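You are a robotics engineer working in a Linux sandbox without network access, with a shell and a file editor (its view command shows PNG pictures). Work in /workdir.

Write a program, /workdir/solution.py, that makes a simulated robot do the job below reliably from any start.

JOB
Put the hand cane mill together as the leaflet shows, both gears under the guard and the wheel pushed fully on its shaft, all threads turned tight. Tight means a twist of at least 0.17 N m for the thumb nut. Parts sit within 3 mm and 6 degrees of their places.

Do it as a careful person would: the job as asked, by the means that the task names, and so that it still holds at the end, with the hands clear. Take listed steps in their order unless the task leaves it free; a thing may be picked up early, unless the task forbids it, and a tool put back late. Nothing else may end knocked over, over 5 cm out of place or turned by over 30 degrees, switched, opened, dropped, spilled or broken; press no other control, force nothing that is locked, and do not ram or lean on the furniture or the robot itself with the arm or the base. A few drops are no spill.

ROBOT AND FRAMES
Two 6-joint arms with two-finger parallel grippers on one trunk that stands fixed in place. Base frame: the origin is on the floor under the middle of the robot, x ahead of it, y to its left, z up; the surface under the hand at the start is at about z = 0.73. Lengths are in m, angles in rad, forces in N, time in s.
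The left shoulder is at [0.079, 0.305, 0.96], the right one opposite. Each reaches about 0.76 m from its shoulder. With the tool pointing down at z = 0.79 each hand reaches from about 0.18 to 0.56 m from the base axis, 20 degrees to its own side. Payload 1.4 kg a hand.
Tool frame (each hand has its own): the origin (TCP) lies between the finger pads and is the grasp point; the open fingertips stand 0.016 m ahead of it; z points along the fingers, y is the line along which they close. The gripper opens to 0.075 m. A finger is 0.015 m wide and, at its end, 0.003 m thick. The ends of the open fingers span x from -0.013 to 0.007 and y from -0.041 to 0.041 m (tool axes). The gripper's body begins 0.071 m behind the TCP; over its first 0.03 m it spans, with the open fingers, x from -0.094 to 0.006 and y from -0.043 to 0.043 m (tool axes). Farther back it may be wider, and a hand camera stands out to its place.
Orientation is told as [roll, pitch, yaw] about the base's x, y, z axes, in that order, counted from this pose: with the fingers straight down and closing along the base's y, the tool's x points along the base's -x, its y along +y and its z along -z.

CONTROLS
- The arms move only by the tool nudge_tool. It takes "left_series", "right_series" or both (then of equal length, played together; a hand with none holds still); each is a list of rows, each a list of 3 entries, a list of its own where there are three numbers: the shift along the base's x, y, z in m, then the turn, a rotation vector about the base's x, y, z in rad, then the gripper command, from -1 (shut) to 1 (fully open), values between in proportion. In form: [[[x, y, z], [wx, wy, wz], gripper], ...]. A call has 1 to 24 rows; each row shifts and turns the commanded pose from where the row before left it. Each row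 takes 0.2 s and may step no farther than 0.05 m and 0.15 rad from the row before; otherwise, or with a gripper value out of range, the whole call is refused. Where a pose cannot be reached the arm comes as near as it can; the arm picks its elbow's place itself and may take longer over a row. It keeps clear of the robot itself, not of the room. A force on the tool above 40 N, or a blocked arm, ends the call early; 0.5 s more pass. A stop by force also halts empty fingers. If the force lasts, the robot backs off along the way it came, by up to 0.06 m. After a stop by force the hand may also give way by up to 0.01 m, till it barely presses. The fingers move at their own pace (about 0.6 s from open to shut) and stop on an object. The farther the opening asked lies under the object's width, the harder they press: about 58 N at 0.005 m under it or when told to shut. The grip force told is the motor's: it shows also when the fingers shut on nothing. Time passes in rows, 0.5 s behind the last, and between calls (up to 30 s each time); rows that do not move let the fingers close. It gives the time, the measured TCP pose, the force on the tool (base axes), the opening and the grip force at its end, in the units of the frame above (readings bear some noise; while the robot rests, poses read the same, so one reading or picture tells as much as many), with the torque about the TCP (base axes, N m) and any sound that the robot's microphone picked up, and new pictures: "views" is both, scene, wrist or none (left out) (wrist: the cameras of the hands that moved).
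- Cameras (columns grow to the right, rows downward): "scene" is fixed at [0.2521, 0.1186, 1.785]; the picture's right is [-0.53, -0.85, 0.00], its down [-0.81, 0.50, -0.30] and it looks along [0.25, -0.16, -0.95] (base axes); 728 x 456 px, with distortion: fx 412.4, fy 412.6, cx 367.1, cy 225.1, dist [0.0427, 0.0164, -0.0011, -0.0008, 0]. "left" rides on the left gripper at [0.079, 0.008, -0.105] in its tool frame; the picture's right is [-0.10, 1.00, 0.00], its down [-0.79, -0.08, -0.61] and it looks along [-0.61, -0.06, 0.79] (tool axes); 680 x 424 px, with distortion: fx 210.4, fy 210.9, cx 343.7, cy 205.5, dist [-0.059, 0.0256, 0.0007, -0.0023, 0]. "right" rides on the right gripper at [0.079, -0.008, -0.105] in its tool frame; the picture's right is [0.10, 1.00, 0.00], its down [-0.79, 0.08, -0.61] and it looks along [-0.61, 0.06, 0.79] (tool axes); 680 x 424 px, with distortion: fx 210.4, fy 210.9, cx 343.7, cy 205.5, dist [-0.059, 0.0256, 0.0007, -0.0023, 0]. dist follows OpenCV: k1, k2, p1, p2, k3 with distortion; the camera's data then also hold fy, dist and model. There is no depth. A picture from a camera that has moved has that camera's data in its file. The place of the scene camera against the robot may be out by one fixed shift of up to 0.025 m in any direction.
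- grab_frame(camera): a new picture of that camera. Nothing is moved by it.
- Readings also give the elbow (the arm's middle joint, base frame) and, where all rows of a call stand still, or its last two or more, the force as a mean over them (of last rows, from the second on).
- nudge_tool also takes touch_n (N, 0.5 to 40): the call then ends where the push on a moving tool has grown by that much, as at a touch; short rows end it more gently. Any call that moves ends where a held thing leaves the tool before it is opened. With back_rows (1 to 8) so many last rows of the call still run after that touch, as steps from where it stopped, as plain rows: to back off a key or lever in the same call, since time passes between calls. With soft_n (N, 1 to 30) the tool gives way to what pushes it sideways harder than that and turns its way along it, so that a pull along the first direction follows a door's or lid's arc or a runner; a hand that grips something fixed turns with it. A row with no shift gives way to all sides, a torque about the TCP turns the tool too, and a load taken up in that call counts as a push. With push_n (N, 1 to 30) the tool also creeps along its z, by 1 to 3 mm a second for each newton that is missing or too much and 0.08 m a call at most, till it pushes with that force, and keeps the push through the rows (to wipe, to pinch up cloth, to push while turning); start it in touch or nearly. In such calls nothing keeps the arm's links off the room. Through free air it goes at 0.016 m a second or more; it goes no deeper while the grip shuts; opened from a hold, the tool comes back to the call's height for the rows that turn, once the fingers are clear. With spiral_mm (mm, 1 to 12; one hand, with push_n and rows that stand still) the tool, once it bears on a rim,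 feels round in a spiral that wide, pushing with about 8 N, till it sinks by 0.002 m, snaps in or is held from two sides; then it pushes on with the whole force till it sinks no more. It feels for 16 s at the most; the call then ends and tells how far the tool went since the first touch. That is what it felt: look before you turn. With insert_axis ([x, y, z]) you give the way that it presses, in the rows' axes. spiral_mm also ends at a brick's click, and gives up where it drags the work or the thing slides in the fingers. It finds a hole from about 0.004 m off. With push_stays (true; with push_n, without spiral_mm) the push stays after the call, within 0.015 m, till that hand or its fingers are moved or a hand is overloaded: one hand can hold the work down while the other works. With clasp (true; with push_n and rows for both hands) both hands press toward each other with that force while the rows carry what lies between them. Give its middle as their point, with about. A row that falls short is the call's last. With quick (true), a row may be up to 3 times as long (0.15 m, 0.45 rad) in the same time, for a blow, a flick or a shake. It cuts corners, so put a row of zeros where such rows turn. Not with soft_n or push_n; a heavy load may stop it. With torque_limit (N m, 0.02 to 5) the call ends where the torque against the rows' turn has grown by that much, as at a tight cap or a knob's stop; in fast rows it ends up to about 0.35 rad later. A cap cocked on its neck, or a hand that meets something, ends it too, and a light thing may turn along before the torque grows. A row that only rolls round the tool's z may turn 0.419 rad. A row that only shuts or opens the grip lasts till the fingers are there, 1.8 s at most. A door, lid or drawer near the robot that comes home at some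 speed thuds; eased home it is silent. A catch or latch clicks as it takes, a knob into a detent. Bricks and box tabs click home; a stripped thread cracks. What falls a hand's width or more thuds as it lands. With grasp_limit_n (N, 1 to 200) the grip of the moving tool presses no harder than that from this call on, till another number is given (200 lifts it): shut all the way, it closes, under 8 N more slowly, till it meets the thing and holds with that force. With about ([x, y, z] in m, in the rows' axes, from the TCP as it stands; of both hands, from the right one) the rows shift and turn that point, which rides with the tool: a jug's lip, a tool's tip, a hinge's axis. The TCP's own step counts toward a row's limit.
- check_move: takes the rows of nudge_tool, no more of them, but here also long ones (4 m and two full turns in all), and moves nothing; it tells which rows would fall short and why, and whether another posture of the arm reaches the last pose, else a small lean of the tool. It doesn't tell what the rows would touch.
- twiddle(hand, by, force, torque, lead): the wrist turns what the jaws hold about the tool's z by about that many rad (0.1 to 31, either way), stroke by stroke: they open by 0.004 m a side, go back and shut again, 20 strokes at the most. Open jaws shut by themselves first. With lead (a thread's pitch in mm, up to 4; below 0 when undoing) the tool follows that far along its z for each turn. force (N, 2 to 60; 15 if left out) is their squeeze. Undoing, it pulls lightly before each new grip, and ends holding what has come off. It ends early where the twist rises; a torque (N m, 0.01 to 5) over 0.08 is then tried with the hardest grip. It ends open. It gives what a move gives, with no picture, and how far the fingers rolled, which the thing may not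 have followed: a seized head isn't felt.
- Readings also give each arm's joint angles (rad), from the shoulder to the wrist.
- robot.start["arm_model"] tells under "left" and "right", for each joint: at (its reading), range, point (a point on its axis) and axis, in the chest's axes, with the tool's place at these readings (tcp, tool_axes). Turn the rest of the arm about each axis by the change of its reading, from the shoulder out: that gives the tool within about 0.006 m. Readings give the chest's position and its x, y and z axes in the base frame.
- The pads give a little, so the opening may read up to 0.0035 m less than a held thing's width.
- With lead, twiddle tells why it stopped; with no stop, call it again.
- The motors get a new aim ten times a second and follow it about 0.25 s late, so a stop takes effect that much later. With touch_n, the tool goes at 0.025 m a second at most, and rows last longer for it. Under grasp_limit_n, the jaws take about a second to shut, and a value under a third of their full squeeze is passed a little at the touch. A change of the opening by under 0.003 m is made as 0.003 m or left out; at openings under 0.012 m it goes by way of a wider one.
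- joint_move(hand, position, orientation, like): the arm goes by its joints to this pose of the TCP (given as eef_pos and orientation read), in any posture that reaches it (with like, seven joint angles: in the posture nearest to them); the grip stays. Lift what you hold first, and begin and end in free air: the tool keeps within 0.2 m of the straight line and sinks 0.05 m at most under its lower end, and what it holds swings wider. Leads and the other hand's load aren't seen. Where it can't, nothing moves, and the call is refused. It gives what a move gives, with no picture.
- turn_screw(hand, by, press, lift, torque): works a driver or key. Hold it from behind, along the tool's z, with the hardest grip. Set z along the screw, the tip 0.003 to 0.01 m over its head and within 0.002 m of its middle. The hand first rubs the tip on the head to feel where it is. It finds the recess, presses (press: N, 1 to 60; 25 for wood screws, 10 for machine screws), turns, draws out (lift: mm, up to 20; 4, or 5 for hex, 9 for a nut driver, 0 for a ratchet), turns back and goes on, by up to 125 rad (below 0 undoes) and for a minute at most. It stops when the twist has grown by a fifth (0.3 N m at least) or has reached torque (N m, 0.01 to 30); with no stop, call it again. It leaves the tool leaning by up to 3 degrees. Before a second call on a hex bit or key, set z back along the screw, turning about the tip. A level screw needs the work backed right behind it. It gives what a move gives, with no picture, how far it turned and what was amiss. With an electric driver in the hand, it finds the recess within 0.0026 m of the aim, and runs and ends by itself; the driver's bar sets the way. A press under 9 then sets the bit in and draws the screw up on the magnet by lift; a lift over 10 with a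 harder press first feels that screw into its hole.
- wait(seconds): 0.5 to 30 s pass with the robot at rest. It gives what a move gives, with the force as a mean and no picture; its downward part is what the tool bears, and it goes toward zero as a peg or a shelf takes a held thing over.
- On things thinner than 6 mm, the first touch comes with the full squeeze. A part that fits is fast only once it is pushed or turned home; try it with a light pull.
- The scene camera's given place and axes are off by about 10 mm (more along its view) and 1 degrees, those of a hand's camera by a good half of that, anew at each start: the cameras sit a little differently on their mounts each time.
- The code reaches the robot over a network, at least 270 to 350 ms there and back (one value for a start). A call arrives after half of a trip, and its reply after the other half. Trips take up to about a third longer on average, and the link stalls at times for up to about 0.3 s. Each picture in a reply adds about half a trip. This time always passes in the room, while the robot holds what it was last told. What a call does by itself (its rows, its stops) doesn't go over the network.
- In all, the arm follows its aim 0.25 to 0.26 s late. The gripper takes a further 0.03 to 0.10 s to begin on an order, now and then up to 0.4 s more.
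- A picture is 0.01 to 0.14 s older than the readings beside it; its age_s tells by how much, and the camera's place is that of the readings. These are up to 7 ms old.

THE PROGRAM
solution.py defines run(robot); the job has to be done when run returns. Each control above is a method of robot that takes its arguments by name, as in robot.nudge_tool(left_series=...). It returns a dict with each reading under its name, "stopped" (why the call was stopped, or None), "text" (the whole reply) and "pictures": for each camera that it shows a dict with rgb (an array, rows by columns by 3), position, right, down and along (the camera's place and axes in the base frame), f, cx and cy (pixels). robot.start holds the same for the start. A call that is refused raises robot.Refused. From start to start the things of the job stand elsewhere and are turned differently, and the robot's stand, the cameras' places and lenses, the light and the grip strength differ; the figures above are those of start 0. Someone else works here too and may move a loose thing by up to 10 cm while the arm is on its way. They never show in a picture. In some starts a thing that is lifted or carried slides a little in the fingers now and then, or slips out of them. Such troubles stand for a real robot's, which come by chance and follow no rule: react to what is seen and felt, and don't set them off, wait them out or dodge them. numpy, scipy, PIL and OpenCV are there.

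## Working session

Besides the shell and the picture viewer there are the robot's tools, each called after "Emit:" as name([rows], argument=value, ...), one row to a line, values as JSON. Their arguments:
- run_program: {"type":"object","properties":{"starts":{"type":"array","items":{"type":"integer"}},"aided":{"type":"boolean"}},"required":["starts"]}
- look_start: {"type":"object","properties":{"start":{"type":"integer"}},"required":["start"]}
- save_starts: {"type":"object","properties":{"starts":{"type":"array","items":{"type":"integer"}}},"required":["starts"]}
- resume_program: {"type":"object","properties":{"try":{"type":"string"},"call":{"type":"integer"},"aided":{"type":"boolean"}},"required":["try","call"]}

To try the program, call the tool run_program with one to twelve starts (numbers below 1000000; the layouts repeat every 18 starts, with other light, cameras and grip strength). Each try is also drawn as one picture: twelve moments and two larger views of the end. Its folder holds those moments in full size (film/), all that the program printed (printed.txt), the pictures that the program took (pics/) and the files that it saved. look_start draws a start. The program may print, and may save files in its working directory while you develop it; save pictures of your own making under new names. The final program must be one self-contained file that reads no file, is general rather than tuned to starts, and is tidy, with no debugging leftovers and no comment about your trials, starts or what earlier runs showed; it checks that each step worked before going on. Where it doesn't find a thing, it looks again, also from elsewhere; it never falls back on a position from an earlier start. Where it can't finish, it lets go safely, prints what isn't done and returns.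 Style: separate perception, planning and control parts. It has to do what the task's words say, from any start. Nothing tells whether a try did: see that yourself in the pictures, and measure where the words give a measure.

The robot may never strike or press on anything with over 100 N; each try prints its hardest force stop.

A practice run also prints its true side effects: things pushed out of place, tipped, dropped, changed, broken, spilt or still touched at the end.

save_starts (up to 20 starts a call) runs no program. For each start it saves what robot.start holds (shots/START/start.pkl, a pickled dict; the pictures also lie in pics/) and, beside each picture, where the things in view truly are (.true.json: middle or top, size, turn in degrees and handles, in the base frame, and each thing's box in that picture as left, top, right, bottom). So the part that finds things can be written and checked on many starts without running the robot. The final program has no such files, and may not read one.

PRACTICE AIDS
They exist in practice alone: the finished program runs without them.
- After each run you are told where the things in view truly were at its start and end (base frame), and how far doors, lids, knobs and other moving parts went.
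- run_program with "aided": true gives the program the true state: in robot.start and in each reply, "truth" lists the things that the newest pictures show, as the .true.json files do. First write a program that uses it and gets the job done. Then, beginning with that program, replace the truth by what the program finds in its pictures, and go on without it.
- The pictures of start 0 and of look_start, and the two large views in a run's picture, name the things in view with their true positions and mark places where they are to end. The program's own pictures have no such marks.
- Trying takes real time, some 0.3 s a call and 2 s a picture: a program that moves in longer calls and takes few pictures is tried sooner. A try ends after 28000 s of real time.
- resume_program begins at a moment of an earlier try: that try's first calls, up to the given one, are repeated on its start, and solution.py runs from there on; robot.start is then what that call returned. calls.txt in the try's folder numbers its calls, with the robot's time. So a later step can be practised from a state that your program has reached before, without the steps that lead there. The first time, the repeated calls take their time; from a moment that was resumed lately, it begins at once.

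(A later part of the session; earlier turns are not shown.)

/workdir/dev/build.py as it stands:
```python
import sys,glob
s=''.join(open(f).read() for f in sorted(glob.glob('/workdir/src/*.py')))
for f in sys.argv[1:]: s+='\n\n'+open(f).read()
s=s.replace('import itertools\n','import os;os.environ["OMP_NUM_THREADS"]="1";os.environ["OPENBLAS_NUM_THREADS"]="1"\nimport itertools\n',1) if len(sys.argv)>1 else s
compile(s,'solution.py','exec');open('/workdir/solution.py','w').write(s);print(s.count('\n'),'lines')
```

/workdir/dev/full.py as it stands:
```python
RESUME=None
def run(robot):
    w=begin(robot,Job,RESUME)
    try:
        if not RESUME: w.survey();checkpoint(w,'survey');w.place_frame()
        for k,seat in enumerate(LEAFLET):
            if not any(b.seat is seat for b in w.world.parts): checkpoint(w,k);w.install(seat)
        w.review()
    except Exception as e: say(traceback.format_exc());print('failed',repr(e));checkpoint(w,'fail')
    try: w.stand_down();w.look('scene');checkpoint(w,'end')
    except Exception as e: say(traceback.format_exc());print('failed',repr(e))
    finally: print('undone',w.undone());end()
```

```bash
cd /workdir && cat src/i_skills.py
```

```text
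# ======================================================================================
# Control: looking
# ======================================================================================
class Looker:
    """Moves the hands' cameras about to learn where things are."""

    def __init__(self, robot):
        self.robot, self.world = robot, World(robot.start)
        self.arms = [Arm(robot, self.world, side) for side in SIDES]
        self.shots = []

    def use(self, arm):
        """Gets the other arm out of the way, unless it holds something."""
        for other in self.arms:
            if other is not arm and not other.load:
                other.park()

    def look(self, name, shifts=None, data=None):
        """Takes in a picture, and marks as lost the loose things that it should show but does not."""
        world, picture = self.world, Picture(data or self.robot.grab_frame(camera=name)['pictures'][name])
        if name == 'scene':
            world.find_layout(name, picture)
        fits = world.look(name, picture, shifts)
        self.shots = self.shots[-7:] + [(name, picture, world.cameras[name].pose)]
        if sum(map(credible, fits.values())) >= 2:
            for body, found in fits.items():
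                if body.parent is not world.frame and not body.held and body not in world.trays:
                    body.lost = found.count >= (150 if body is world.frame else 40) and found.score < 0.25
        return fits

    def inspect(self, point, standoff, used=(), shifts=None, arms=None):
        """Looks at a point with a free hand's camera, from a direction unlike those used; gives the fits and the direction."""
        free = [arm for arm in self.arms if not arm.load]
        space = free_space(self.world, free[0].tool if len(free) == 1 else None)
        for arm, T in itertools.islice(viewpoints(arms or free, space, point, standoff, used), 4):
            try:
                self.use(arm)
                if arm.grip < 0.9 and free_space(self.world).hand_gap(arm.tool.pose[None], FULL_OPENING)[0] > 5 * MM:
                    arm.open(FULL_OPENING)
                arm.travel(T)
            except Trouble:
                continue
            if arm.grip < 0.9:
                arm.open(FULL_OPENING)
            return self.look(arm.side, shifts), unit(point - apply(T, EYE))
        raise Trouble('no camera gets a view of the place')

    def survey(self):
        """Finds the frame, the trays and the parts, and with that how the arms and the cameras are off."""
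        world = self.world
        for name in ('scene',) + SIDES:
            self.look(name, data=self.robot.start['pictures'][name])
        if any(body.lost for body in [world.frame] + world.trays):
            self.use(None)
            self.look('scene')
        if any(body.lost for body in world.trays):
            raise Trouble('the trays are not in sight')
        for arm, tray in zip(self.arms[::-1], world.trays[::-1]):
            between = (tray.pose[:3, 3] + world.frame.pose[:3, 3]) / 2
            for point, standoff in ((tray.pose[:3, 3], 0.26), (tray.pose[:3, 3], 0.17), (between, 0.24)):
                self.inspect(point, standoff, arms=[arm])
        self._turn_frame_right()

    def _turn_frame_right(self):
        """The frame's two sides look much alike; keeps the way round that the last pictures bear out better."""
        world, frame = self.world, self.world.frame
        views = [world.view(name, picture)._replace(camera=T) for name, picture, T in self.shots[-6:]]
        other = frame.pose @ pose(R=HALF_TURNS['z'])
        fits = [[fit([view], [(FRAME.shape, SAME)], T, scatter(2, 0.5), [frame]) for view in views] for T in (frame.pose, other)]
        scores = [sum(found.score * found.count ** 0.5 for found in row) for row in fits]
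        if scores[1] > scores[0]:
            frame.reset(None, other, scatter((2, 2, 0.3), (0.05, 0.05, 0.7)))
        return scores

    def locate_frame(self):
        frame, used = self.world.frame, []
        self.use(None)
        self.look('scene')
        for standoff in (0.26, 0.2, 0.2):
            if frame.lost:
                raise Trouble('the frame is not to be found')
            used.append(self.inspect(middle_of(frame), standoff, used)[1])
        self.shots = self.shots[-4:]
        self._turn_frame_right()

    def _hunches(self, body):
        """Yields places where a lost part may be: by the last pictures, by the fixed camera, and then anywhere."""
        world, last = self.world, np.r_[middle_of(body)[:2], TABLE + 0.02]
        if self.shots[-1][0] in SIDES:
            fits = world.search(body, self.shots[-1:], last, 0.33)
            yield from (apply(found.pose, body.kind.shape.middle) for found in fits[:2] if credible(found))
        yield last
        self.use(None)
        self.look('scene')
        shots = self.shots[-1:]
        for radius in (0.16, 0.8):
            yield from (apply(found.pose, body.kind.shape.middle) for found in world.search(body, shots, last, radius)[:3])
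        yield from sorted(ground((0.27, 0.75), (-0.52, 0.6), 0.15) + 0.02 * Z, key=lambda point: norm(point - last))

    def locate(self, body):
        """Finds a lost part, and confirms it from close by."""
        world, kind, seen = self.world, body.kind, []
        sure = CREDIBLE + (0.06 if kind.paint in COLOURS else 0.14)
        for point in self._hunches(body):
            if any(norm(point - other) < 0.04 for other in seen):
                continue
            seen.append(point)
            try:
                ray = self.inspect(point, min(0.06 + 1.6 * kind.shape.radius, 0.19))[1]
                for found in filter(credible, world.search(body, self.shots[-1:], point, 0.12)[:1]):
                    world.adopt(body, found)
                    self.inspect(middle_of(body), 0.06 + 0.6 * kind.shape.radius, [ray])
                    body.lost = True
                    for closer in world.search(body, self.shots[-1:], middle_of(body), 0.025)[:1]:
                        if closer.score > sure and closer.count >= 50:
                            return world.adopt(body, closer)
            except Trouble:
                body.lost = True
        raise Trouble(f'the {kind.name} is not to be found')

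    def read_shaft(self):
        """Finds how the long roller's hexagon end is turned."""
        world, shaft, used, contrast = self.world, self.world.shaft, [], 0
        for _ in range(3):
            used.append(self.inspect(apply(shaft.pose, 85 * MM * X), 0.07, used)[1])
            contrast = contrast + crease_contrast(world.view(*self.shots[-1][:2]), shaft)
            if len(used) > 1 and contrast.max() > 4 * np.median(contrast):
                break
        spin = pose(R=turns(X, wrap(contrast.argmax() * 2 * DEG, 60 * DEG)))
        shaft.reset(world.frame, shaft.local @ spin, scatter(0.3, (1, 0.1, 0.1)))

    def spot(self, arm, body):
        """Looks at a body that the hand is about to take, and makes sure that it still is where it was."""
        before = body.pose
        found = self.look(arm.side, {body: nudges(body)}).get(body, NO_FIT)
        if found.count >= 40 and not credible(found):
            body.lost = True
        if body.lost or apart(body.kind, before[None], body.pose)[0] > 8 * MM:
            raise Trouble(f'the {body.kind.name} is not where it was')

    def watch(self, arm):
        """Looks at the thing in the hand, which may have slid or slipped out."""
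        body = arm.load
        if arm.emptied:
            raise Trouble(f'the {body.kind.name} has slipped out')
        if body.lost:
            return
        body.loosen(scatter(0.08, 0.1))
        found = self.look(arm.side, {body: slips(body)}).get(body, NO_FIT)
        if found.count >= 25 and not credible(found):
            wider = [scatter((s, 3, s), (6, a, 6), body.local[:3, :3]) for s in (6, 12) for a in (15, 35)]
            found = self.world.measure(arm.side, self.shots[-1][1], body, wider)
        if found.count >= 25 and found.score < 0.3:
            body.lost = True
            raise Trouble(f'the {body.kind.name} is not in the hand as it was')


# ======================================================================================
# Control: picking, placing, pushing and turning
# ======================================================================================
class Worker(Looker):
    """The hands' skills. Each checks its result and raises Trouble if it has not worked."""

    def close_on(self, body, leg):
        """Brings the hand to a grasp, looking as it comes nearer, and closes the fingers."""
        arm = leg.arm
        openings = [min(ajar(leg.width) + more * MM, FULL_OPENING) for more in (14, 7, 0)]
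        opening, out = way_out(arm.chain, free_space(self.world, arm.tool), body.pose @ leg.grasp, openings)
        arm.open(opening)
        arm.travel(shifted(body.pose @ leg.grasp, out))
        self.spot(arm, body)
        arm.settle(shifted(body.pose @ leg.grasp, out), unit(out), 2 * MM)
        outside = arm.tool.pose
        try:
            for share in (0.45, 0.0):
                arm.glide([shifted(body.pose @ leg.grasp, share * out + 2 * MM * unit(out))])
                if norm(arm.lag()) > 5.5 * MM:
                    raise Trouble(f'the fingers met something on their way to the {body.kind.name}')
                arm.learn(0.5)
                self.spot(arm, body)
            arm.settle(body.pose @ leg.grasp, unit(out), 0.9 * MM, PAD, tries=3)
            arm.open(0)
            if abs(arm.tool.opening - leg.width + 0.7 * MM) > 3.2 * MM or arm.tool.opening < 0.8 * MM:
                arm.open(opening)
                raise Trouble(f'the fingers did not close well on the {body.kind.name}')
        except Trouble:
            arm.glide([outside])
            raise

    def withdraw(self, arm, back=Z):
        """Opens the fingers and draws the hand out into the free air."""
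        T = arm.tool.pose
        openings = [min(ajar(arm.tool.opening) + more * MM, FULL_OPENING) for more in (7, 0)]
        opening, out = way_out(arm.chain, free_space(self.world, arm.tool), T, openings, back)
        arm.open(opening)
        if arm.miss(T) > 2 * MM:
            arm.learn(1.0)
            arm.glide([T])
        arm.glide([shifted(T, out)])

    def carry_frame(self, legs):
        """Carries the frame, which is too heavy for one hand, along the legs' way."""
        frame, holding = self.world.frame, []
        self.use(None)
        try:
            for leg in legs:
                self.close_on(frame, leg)
                holding.append(leg.arm)
            grasps = [inv(frame.pose) @ arm.tool.pose for arm in self.arms]
            try:
                self._lift_along(grasps, legs[0].goal.way @ inv(legs[0].goal.way[0]) @ frame.pose)
            finally:
                self._lower(grasps)
        finally:
            for arm in holding[::-1]:
                self.withdraw(arm)
                self.look(arm.side, {frame: nudges(frame)})

    def _lift_along(self, grasps, way):
        for arm in self.arms:
            arm.tool.load = FRAME.mass / 2
        for stretch in [way[:1]] * 3 + np.array_split(way[1:], 3):
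            glide_together(self.arms, grasps, shifted(stretch, 0.012 * Z))
            for arm in self.arms:
                arm.learn(0.5)

    def _lower(self, grasps):
        def standing():
            T = blend(*[arm.tool.pose @ inv(grasp) for arm, grasp in zip(self.arms, grasps)], 0.5)
            return flat_pose(*T[:2, 3], TABLE, heading(T))

        self.world.frame.reset(None, standing(), scatter((4, 4, 0.3), (0.05, 0.05, 2)))
        way = self.world.frame.pose[None]
        glide_together(self.arms, grasps, way, 0.004)
        for arm in self.arms:
            arm.tool.load, arm.trim = 0.0, np.zeros(6)
        glide_together(self.arms, grasps, way, 0.004)

    def pick(self, body, leg, lift):
        """Takes hold of a part and brings it out along lift, a way that ends where it lies."""
        arm, shifts = leg.arm, (lift[::-1] - lift[-1])[1:, :3, 3]
        self.use(arm)
        self.close_on(body, leg)
        self.world.grasp(body, arm.tool, leg.grasp)
        body.seat, arm.held_width = None, arm.tool.opening
        T = arm.tool.pose
        arm.glide([shifted(T, shifts[0])], pace=0.005)
        if norm(arm.lag()) > 11 * MM:
            self.let_go(arm, self.world.frame)
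            raise Trouble(f'the {body.kind.name} is stuck')
        arm.learn(0.7)
        arm.glide(shifted(T, shifts[1:]))
        self.watch(arm)

    def let_go(self, arm, parent=None, back=Z):
        self.world.release(arm.load, parent)
        arm.relax()
        self.withdraw(arm, back)

    def set_down(self, arm, way):
        """Stands the held thing on the table. If it is not known how it sits in the hand, feels for the table from higher up."""
        body = arm.load
        height = (body.kind.shape.radius if body.lost else 0) + 6 * MM
        arm.travel(shifted(way[0], (height - 6 * MM) * Z) @ inv(body.local))
        self.watch(arm)
        corners = apply(way[-1] @ inv(body.local), hand_points(arm.tool.opening, False))
        if corners[:, 2].min() < TABLE and not body.lost:
            raise Trouble(f'the {body.kind.name} has slid in the fingers')
        start = shifted(way[-1], height * Z) @ inv(body.local)
        arm.glide([start])
        arm.settle(start, Z, 1.2 * MM)
        arm.advance(start, -Z, 2 * height + 2 * MM, 3.5 * MM, 2.2 * MM)
        self.let_go(arm)
        body.loosen(scatter(1.5, 2))
        if not credible(self.look(arm.side, {body: [scatter(3, 4)] + nudges(body)}).get(body, NO_FIT)):
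            body.lost = True

    def insert(self, arm, seat, goal):
        """Puts the held part into its seat, or as near to it as the fingers fit, and lets go."""
        body, frame, lead = arm.load, self.world.frame, np.array(seat.lead) * MM

        def tool_at(offset):
            return frame.pose @ shifted(goal.rest, offset) @ inv(body.local)

        arm.travel(tool_at(lead[0]))
        self.watch(arm)
        if frame.lost:
            raise Trouble('the frame is not where it was')
        arm.settle(tool_at(lead[0]), Z, 1.2 * MM)
        trail, back = [arm.tool.pose], frame.pose[:3, :3] @ unit(lead[-1]) if seat.depth else Z
        try:
            for corner in lead[1:]:
                self.watch(arm)
                arm.glide([tool_at(corner)], pace=0.008)
                arm.settle(tool_at(corner), Z, 1.0 * MM, tries=2)
                trail.append(arm.tool.pose)
            if seat.depth:
                start = self._enter(arm, seat, goal.rest, tool_at)
                self._slide_home(arm, start, back, (seat.depth - 6.5) * MM - norm(goal.release), not goal.release.any())
            else:
                arm.glide([tool_at(goal.release)], pace=0.008)
            self.watch(arm)
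        except Trouble:
            arm.glide([shifted(arm.tool.pose, (trail[-1] - arm.tool.pose)[:3, 3] @ back * back)] + trail[::-1])
            raise
        self.let_go(arm, frame, back)
        drop = (goal.rest - body.local)[2, 3] * goal.release.any()
        body.reset(frame, shifted(body.local, drop * Z), scatter(0.6, 1))
        frame.loosen(scatter((0.3, 0.3, 0), (0, 0, 0.1)))

    def _enter(self, arm, seat, rest, tool_at):
        """Gets the held part past the mouth of its seat, trying beside the aim where it stands on the rim.

        After some misses the other hand's camera helps from the side.
        """
        body, frame, out = arm.load, self.world.frame, unit(np.array(seat.lead[-1], float))
        back, across = frame.pose[:3, :3] @ out, aligning(Z, out)[:, :2]
        heights = body.kind.shape.vertices @ (out @ rest[:3, :3])
        nose = body.kind.shape.vertices[heights < heights.min() + 0.1 * MM].mean(0)
        grid = np.array(list(itertools.product(np.arange(-3.4, 3.5, 0.2), repeat=2))) * MM
        hover, used = (seat.depth + 2.5) * MM * out, []
        for attempt in range(15):
            if attempt in (0, 3, 9):
                chance = np.exp(-0.5 * (norm(grid) / ((0.8 + attempt / 15) * MM)) ** 2)
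            if attempt in (3, 9):
                body.loosen(scatter(0.7, 1.5))
                used.append(self._glance(apply(body.pose, nose), used))
            aside = across @ grid[chance.argmax()]
            for _ in range(4 if attempt % 3 == 0 else 1):
                arm.settle(tool_at(hover + aside), back, 0.5 * MM, apply(body.local, nose))
                self.watch(arm)
                if arm.miss(tool_at(hover + aside), apply(body.local, nose)) < 0.7 * MM:
                    break
            start = tool_at(hover + aside)
            if arm.advance(start, -back, 9 * MM, 4.5 * MM, 3.5 * MM) > 6 * MM:
                return shifted(start, -9 * MM * back)
            tried = (apply(inv(frame.pose) @ body.pose, nose) - apply(rest, nose)) @ across
            chance *= 1 - 0.9 * np.exp(-0.5 * (norm(grid - tried) / (0.55 * MM)) ** 2)
            arm.glide([shifted(start, 2 * MM * back)], pace=0.005)
        raise Trouble(f'the {body.kind.name} does not go into its seat')

    def _glance(self, point, used):
        """A look with the free hand's camera while the other holds a part; gives its direction."""
        try:
            ray = self.inspect(point, 0.09, used)[1]
        except Trouble:
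            ray = np.zeros(3)
        self.use(None)
        return ray

    @staticmethod
    def _slide_home(arm, start, back, distance, till_touch):
        if distance > 4 * MM:
            gone = arm.advance(start, -back, distance - 2 * MM, 11 * MM, 4 * MM)
            start, distance = shifted(start, -gone * back), distance - gone
        arm.advance(start, -back, max(distance, 0) + (7 if till_touch else 0.1) * MM, 3.5 * MM, 2.5 * MM)

    def push(self, body, distance, point, direction, across, opening):
        """Pushes a part in the frame along with the fingertips, watching it go. All is told in the frame's axes."""
        world, frame, R = self.world, self.world.frame, self.world.frame.pose[:3, :3]
        target, run_up = shifted(body.local, distance * direction), distance + 6 * MM
        arm, T = pushing_pose(self.arms, free_space(world, skip=[body]), body.kind.shape, frame.pose @ target,
                              apply(frame.pose, point + distance * direction), R @ direction, R @ across, opening, run_up)
        if arm is None:
            raise Trouble(f'no hand can push the {body.kind.name}')
        self.use(arm)
        arm.open(opening)
        start = shifted(inv(frame.pose) @ T, -run_up * direction)
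        out = way_out(arm.chain, free_space(world, arm.tool), frame.pose @ start, [opening])[1]
        arm.travel(shifted(frame.pose @ start, out))
        for share in (0.4, 0.0):
            self.look(arm.side)
            arm.glide([shifted(frame.pose @ start, share * out)])
        arm.settle(frame.pose @ start, unit(out), 0.7 * MM)
        start, gone = arm.tool.pose, 5 * MM
        for _ in range(14):
            left = (apply(target, body.kind.shape.middle) - apply(body.local, body.kind.shape.middle)) @ direction
            if left < 0.5 * MM or arm.lag() @ R @ direction > 6 * MM:
                break
            step = min(0.6 * left + 0.4 * MM, 10 * MM)
            gone += step
            arm.glide([shifted(start, gone * R @ direction)], pace=0.005)
            body.reset(frame, shifted(body.local, step * direction), scatter(1.5, 1.5))
            self.look(arm.side, {body: [scatter(4, 4)]})
        arm.trim = np.zeros(6)
        T = shifted(arm.tool.pose, -5 * MM * R @ direction)
        arm.glide([T, shifted(T, way_out(arm.chain, free_space(world, arm.tool), T, [opening])[1])])

    def tighten(self, body, seat):
        """Screws a nut that stands on its stud down, setting the hand anew for each spell of turning.

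        It is tight once it is down and the twist has twice in a row risen to the torque.
        """
        frame, stops = self.world.frame, 0

        def knob():
            return np.r_[seat.pose[:2, 3], body.local[2, 3] + 21 * MM]

        for _ in range(16):
            arm, T = twisting_pose(self.arms, apply(frame.pose, knob()))
            above = inv(frame.pose) @ shifted(T, 24 * MM * Z)
            self.use(arm)
            arm.open(0.038)
            arm.travel(frame.pose @ above)
            if not credible(self.look(arm.side, {body: [scatter((0.1, 0.1, 2), 0.1)]}).get(body, NO_FIT)):
                body.lost = True
                raise Trouble('the thumb nut is not on its stud')
            height = body.local[2, 3] - seat.pose[2, 3]
            if stops >= 2 and height < 1.8 * MM:
                return
            T = frame.pose @ pose(knob() + PAD, above[:3, :3])
            arm.glide([T])
            arm.settle(T, Z, 0.8 * MM)
            reply = arm.call('twiddle', hand=arm.side, by=7.0, lead=THREAD_PITCH, torque=NUT_TORQUE)
            arm.restart()
            stops = stops + 1 if 'twist' in (reply['stopped'] or '') else 0
            height = max(height - abs(reply.get('fingers rolled', 0)) / (2 * np.pi) * THREAD_PITCH * MM, 0)
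            body.reset(frame, shifted(seat.pose, height * Z), scatter((0.1, 0.1, 0.6), 0.1))
            arm.glide([shifted(arm.tool.pose, 28 * MM * Z)])
        raise Trouble('the thumb nut does not turn tight')
```

```bash
cd /workdir && cat src/j_job.py
```

```text
# ======================================================================================
# The job
# ======================================================================================
Deviation = namedtuple('Deviation', 'rest shift short aside turn')


def deviation(frame, body, seat):
    """How a part differs from the nearest like pose of its seat, in the frame's axes."""
    kind, T = body.kind, inv(frame.pose) @ body.pose
    rests, spin = seat.pose @ kind.twins, Z if kind is WHEEL else kind.spin
    rest = rests[np.argmax(np.einsum('kij,ij->k', rests[:, :3, :3], T[:3, :3]))]
    if spin is not None:
        rest = pose(rest[:3, 3], aligning(T[:3, :3] @ spin, rest[:3, :3] @ spin) @ T[:3, :3])
    shift = apply(T, kind.shape.middle) - apply(rest, kind.shape.middle)
    out = unit(np.array(seat.lead[-1], float)) if seat.depth else Z
    return Deviation(rest, shift, shift @ out, norm(shift - shift @ out * out), norm(rotvec(rest[:3, :3].T @ T[:3, :3])))


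def is_home(kind, off):
    """Whether a part is home. A seat guides a part that is fully in, but for the pan, which has play all round."""
    if kind is PAN:
        return off.short < 1.6 * MM and off.turn < 3 * DEG and (off.aside < 2.1 * MM or norm(off.shift[:2] * (0.3, 1)) < 1.3 * MM)
    return -5 * MM < off.short < 1.9 * MM and off.aside < 3.8 * MM and off.turn < 5 * DEG


class Job(Worker):
    """Goes through the leaflet, step by step."""

    def __init__(self, robot):
        super().__init__(robot)
        self.vain_searches = Counter()

    def choose(self, seat):
        """The spare part that best suits a seat: the right way up, and on the seat's side."""
        world = self.world
        side = np.sign((world.frame.pose[:3, :3] @ seat.pose[:3, 3])[1])
        spare = [body for body in world.parts if body.kind is seat.kind and not body.seat]
        return max(spare, key=lambda body: body.pose[2, 2] * seat.pose[2, 2] + side * body.pose[1, 3] - 9 * body.lost)

    def goals(self, seat, twins):
        """The ways into a seat. The wheel's hole has to line up with the flats of its shaft."""
        rests = self.world.shaft.local @ ON_SHAFT if seat.kind is WHEEL else seat.pose @ twins
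        return seat_goals(seat, self.world.frame.pose, rests)

    def spots(self, body):
        return Ground(free_space(self.world, skip=[body]), self.world.trays).spots(body.kind.shape.radius)

    def find_strays(self):
        """Looks for whatever has gone from its place, so that the hands keep clear of it."""
        if self.world.frame.lost:
            self.locate_frame()
        for body in self.world.parts:
            if body.lost and self.vain_searches[body] < 2 and not any(arm.load for arm in self.arms):
                self.vain_searches[body] += 1
                self.locate(body)
                del self.vain_searches[body]

    def recover(self, trouble):
        """Notes what has slipped out of the hands."""
        print(f'Trying again: {trouble}.')
        for arm in self.arms:
            if arm.emptied:
                arm.load.lost = True
                self.world.release(arm.load)
                self.look(arm.side)

    def place_frame(self):
        """Stands the frame where the hands reach all round it."""
        world, frame = self.world, self.world.frame
        for _ in range(10):
            try:
                self.find_strays()
                space = free_space(world, skip=[frame])
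                floor = Ground(space, world.trays)
                site = work_site(floor)
                step = step_between(frame.pose, site)
                if norm(step[:2]) < 0.02 and abs(step[5]) < 7 * DEG:
                    return
                legs = carrying_legs(self.arms, space, frame_path(floor, frame.pose, site))
                if legs is None:
                    raise Trouble('the hands cannot carry the frame')
                self.carry_frame(legs)
            except Trouble as trouble:
                self.recover(trouble)
        raise Trouble('the frame could not be stood in front of the robot')

    def fetch(self, body, seat, tried):
        """Picks a part up with the first grasp of its best route to the seat, and gives that leg's goal."""
        if seat.kind is WHEEL:
            self.read_shaft()
        frame, poses, space = self.world.frame, Grasps.of(body.kind).poses, free_space(self.world, skip=[body])
        shunned = sum(1.5 * np.exp(-(norm((poses - grasp)[:, :3].reshape(-1, 12)) / 0.6) ** 2) for grasp in tried)
        leads, shift = np.array(seat.lead) * MM, deviation(frame, body, seat).shift
        leads = leads[norm(leads) > norm(shift) + 5 * MM] - shift
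        lift = lifting_way(space, body.kind.shape, body.pose, leads @ frame.pose[:3, :3].T)
        leg = Router(self.arms, space, body.kind, lift, self.goals(seat, SAME[None]), self.spots(body), shunned).first_leg()
        if leg is None:
            body.lost = True
            raise Trouble(f'there is no way to bring the {body.kind.name} to its seat')
        tried.append(leg.grasp)
        self.pick(body, leg, lift)
        return leg.goal

    def deliver(self, arm, seat=None, planned=()):
        """Takes the held part to the planned goal or, if the grasp has changed too much, to the next best."""
        body, kind = arm.load, arm.load.kind
        space, grasp = free_space(self.world, arm.tool), inv(body.local)
        choices = [planned, self.goals(seat, kind.twins)] if planned and not body.lost else []
        for goals in choices + [table_goals(kind, self.spots(body)), hanging_goals(kind, body.pose, self.spots(body))]:
            goal = reachable_goal(arm, space, kind, goals, grasp, arm.held_width)
            if goal:
                return self.set_down(arm, goal.way) if goal.rest is None else self.insert(arm, seat, goal)
        raise Trouble(f'there is no place to put the {kind.name} down')

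    def examine(self, body, seat):
        """How a part that has been put in sits. What looks wrong from the hand is looked at from elsewhere too."""
        shifts = {body: [scatter(1.5, 2), scatter((1, 1, 7), 2, body.local[:3, :3]), scatter(6, 8)]}
        arm = min(self.arms, key=lambda arm: norm((arm.tool.pose - body.pose)[:3, 3]))
        fits, used, offs = self.look(arm.side, shifts), [unit(middle_of(body) - apply(arm.tool.pose, EYE))], []
        while True:
            found = fits.get(body, NO_FIT)
            if credible(found) and found.count > 40:
                offs.append(deviation(self.world.frame, body, seat))
                if is_home(body.kind, offs[-1]) or len(offs) > 1 or offs[-1].aside > 12 * MM or body.kind is NUT:
                    return offs[-1]
            if len(used) > 3:
                break
            fits, ray = self.inspect(middle_of(body), 0.08, used, shifts)
            used.append(ray)
        if not offs:
            body.lost = True
            raise Trouble(f'the {body.kind.name} is not in its seat')
        return offs[-1]

    def finish(self, body, seat):
        """Brings a part that has been put in fully home, if a push or a twist can. Tells whether it is home."""
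        for attempt in range(5):
            off = self.examine(body, seat)
            place = apply(body.local, body.kind.shape.middle)
            if body.kind is NUT:
                on_stud = off.aside < 4 * MM and off.short < 12 * MM and off.turn < 20 * DEG
                if on_stud:
                    self.tighten(body, seat)
                return on_stud
            if is_home(body.kind, off):
                return True
            if body.kind is PAN and off.turn < 15 * DEG and abs(off.shift[0]) < 8 * MM and attempt < 4:
                side = np.sign(off.shift[1])
                distance = abs(off.shift[1]) + (attempt > 0 and off.short > 1.6 * MM) * MM
                self.push(body, distance, place + (0, side * 49 * MM, 3 * MM), -side * Y, X, 0.04)
            elif body.kind in (HALF, DOUBLE) and off.aside < 4 * MM and off.turn < 8 * DEG and attempt < 2:
                self.push(body, off.short + MM, place + body.kind.shape.high[2] * Z - 3 * MM * Z, -Z, Y, 0.017)
            else:
                break
        return False

    def install(self, seat):
        """Works at one step of the leaflet till its part is home."""
        world, body, planned, tried = self.world, self.choose(seat), [], []
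        for _ in range(24):
            try:
                self.find_strays()
                arm = next((arm for arm in self.arms if arm.load), None)
                if arm:
                    goals, planned = planned, []
                    self.deliver(arm, seat, goals)
                    continue
                if body.lost:
                    body = self.choose(seat)
                if body.lost:
                    break
                if body.parent is world.frame and self.finish(body, seat):
                    world.constrain(world.frame, body, deviation(world.frame, body, seat).rest, scatter(1.0, 1.0))
                    body.seat = seat
                    return
                planned = [self.fetch(body, seat, tried)]
            except Trouble as trouble:
                self.recover(trouble)
        raise Trouble(f'the {body.kind.name} could not be put in')

    def review(self):
        """Looks once more at the parts that nothing holds, and puts right what has shifted."""
        for body in self.world.parts:
            if body.kind in (CHUTE, GUARD, WHEEL):
                seat, body.seat = body.seat, None
                self.install(seat)

    def assemble(self):
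        self.survey()
        self.place_frame()
        for seat in LEAFLET:
            self.install(seat)
        self.review()

    def stand_down(self):
        """Puts down what the hands hold, and takes them clear."""
        for arm in sorted(self.arms, key=lambda arm: not arm.load):
            for _ in range(4):
                try:
                    if arm.load:
                        self.deliver(arm)
                    arm.park()
                    break
                except Trouble as trouble:
                    self.recover(trouble)

    def undone(self):
        return [seat.kind.name for seat in LEAFLET if not any(body.seat is seat for body in self.world.parts)]


def run(robot):
    job = Job(robot)
    try:
        job.assemble()
    except Trouble as trouble:
        print(f'Giving up: {trouble}.')
    finally:
        job.stand_down()
    print(f'Not put in: {", ".join(job.undone())}.' if job.undone() else 'The mill is put together.')
```

```bash
cd /workdir && python dev/build.py dev/wrap.py dev/full.py && wc -l solution.py && df -h /workdir | tail -1 && du -sh runs && free -g && nproc
```

```text
2788 lines
2788 solution.py
/dev/vda        252G  3.0G   79G   4% /
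887M	runs
               total        used        free      shared  buff/cache   available
Mem:               3           0           3           0           0           3
Swap:              0           0           0
2
```

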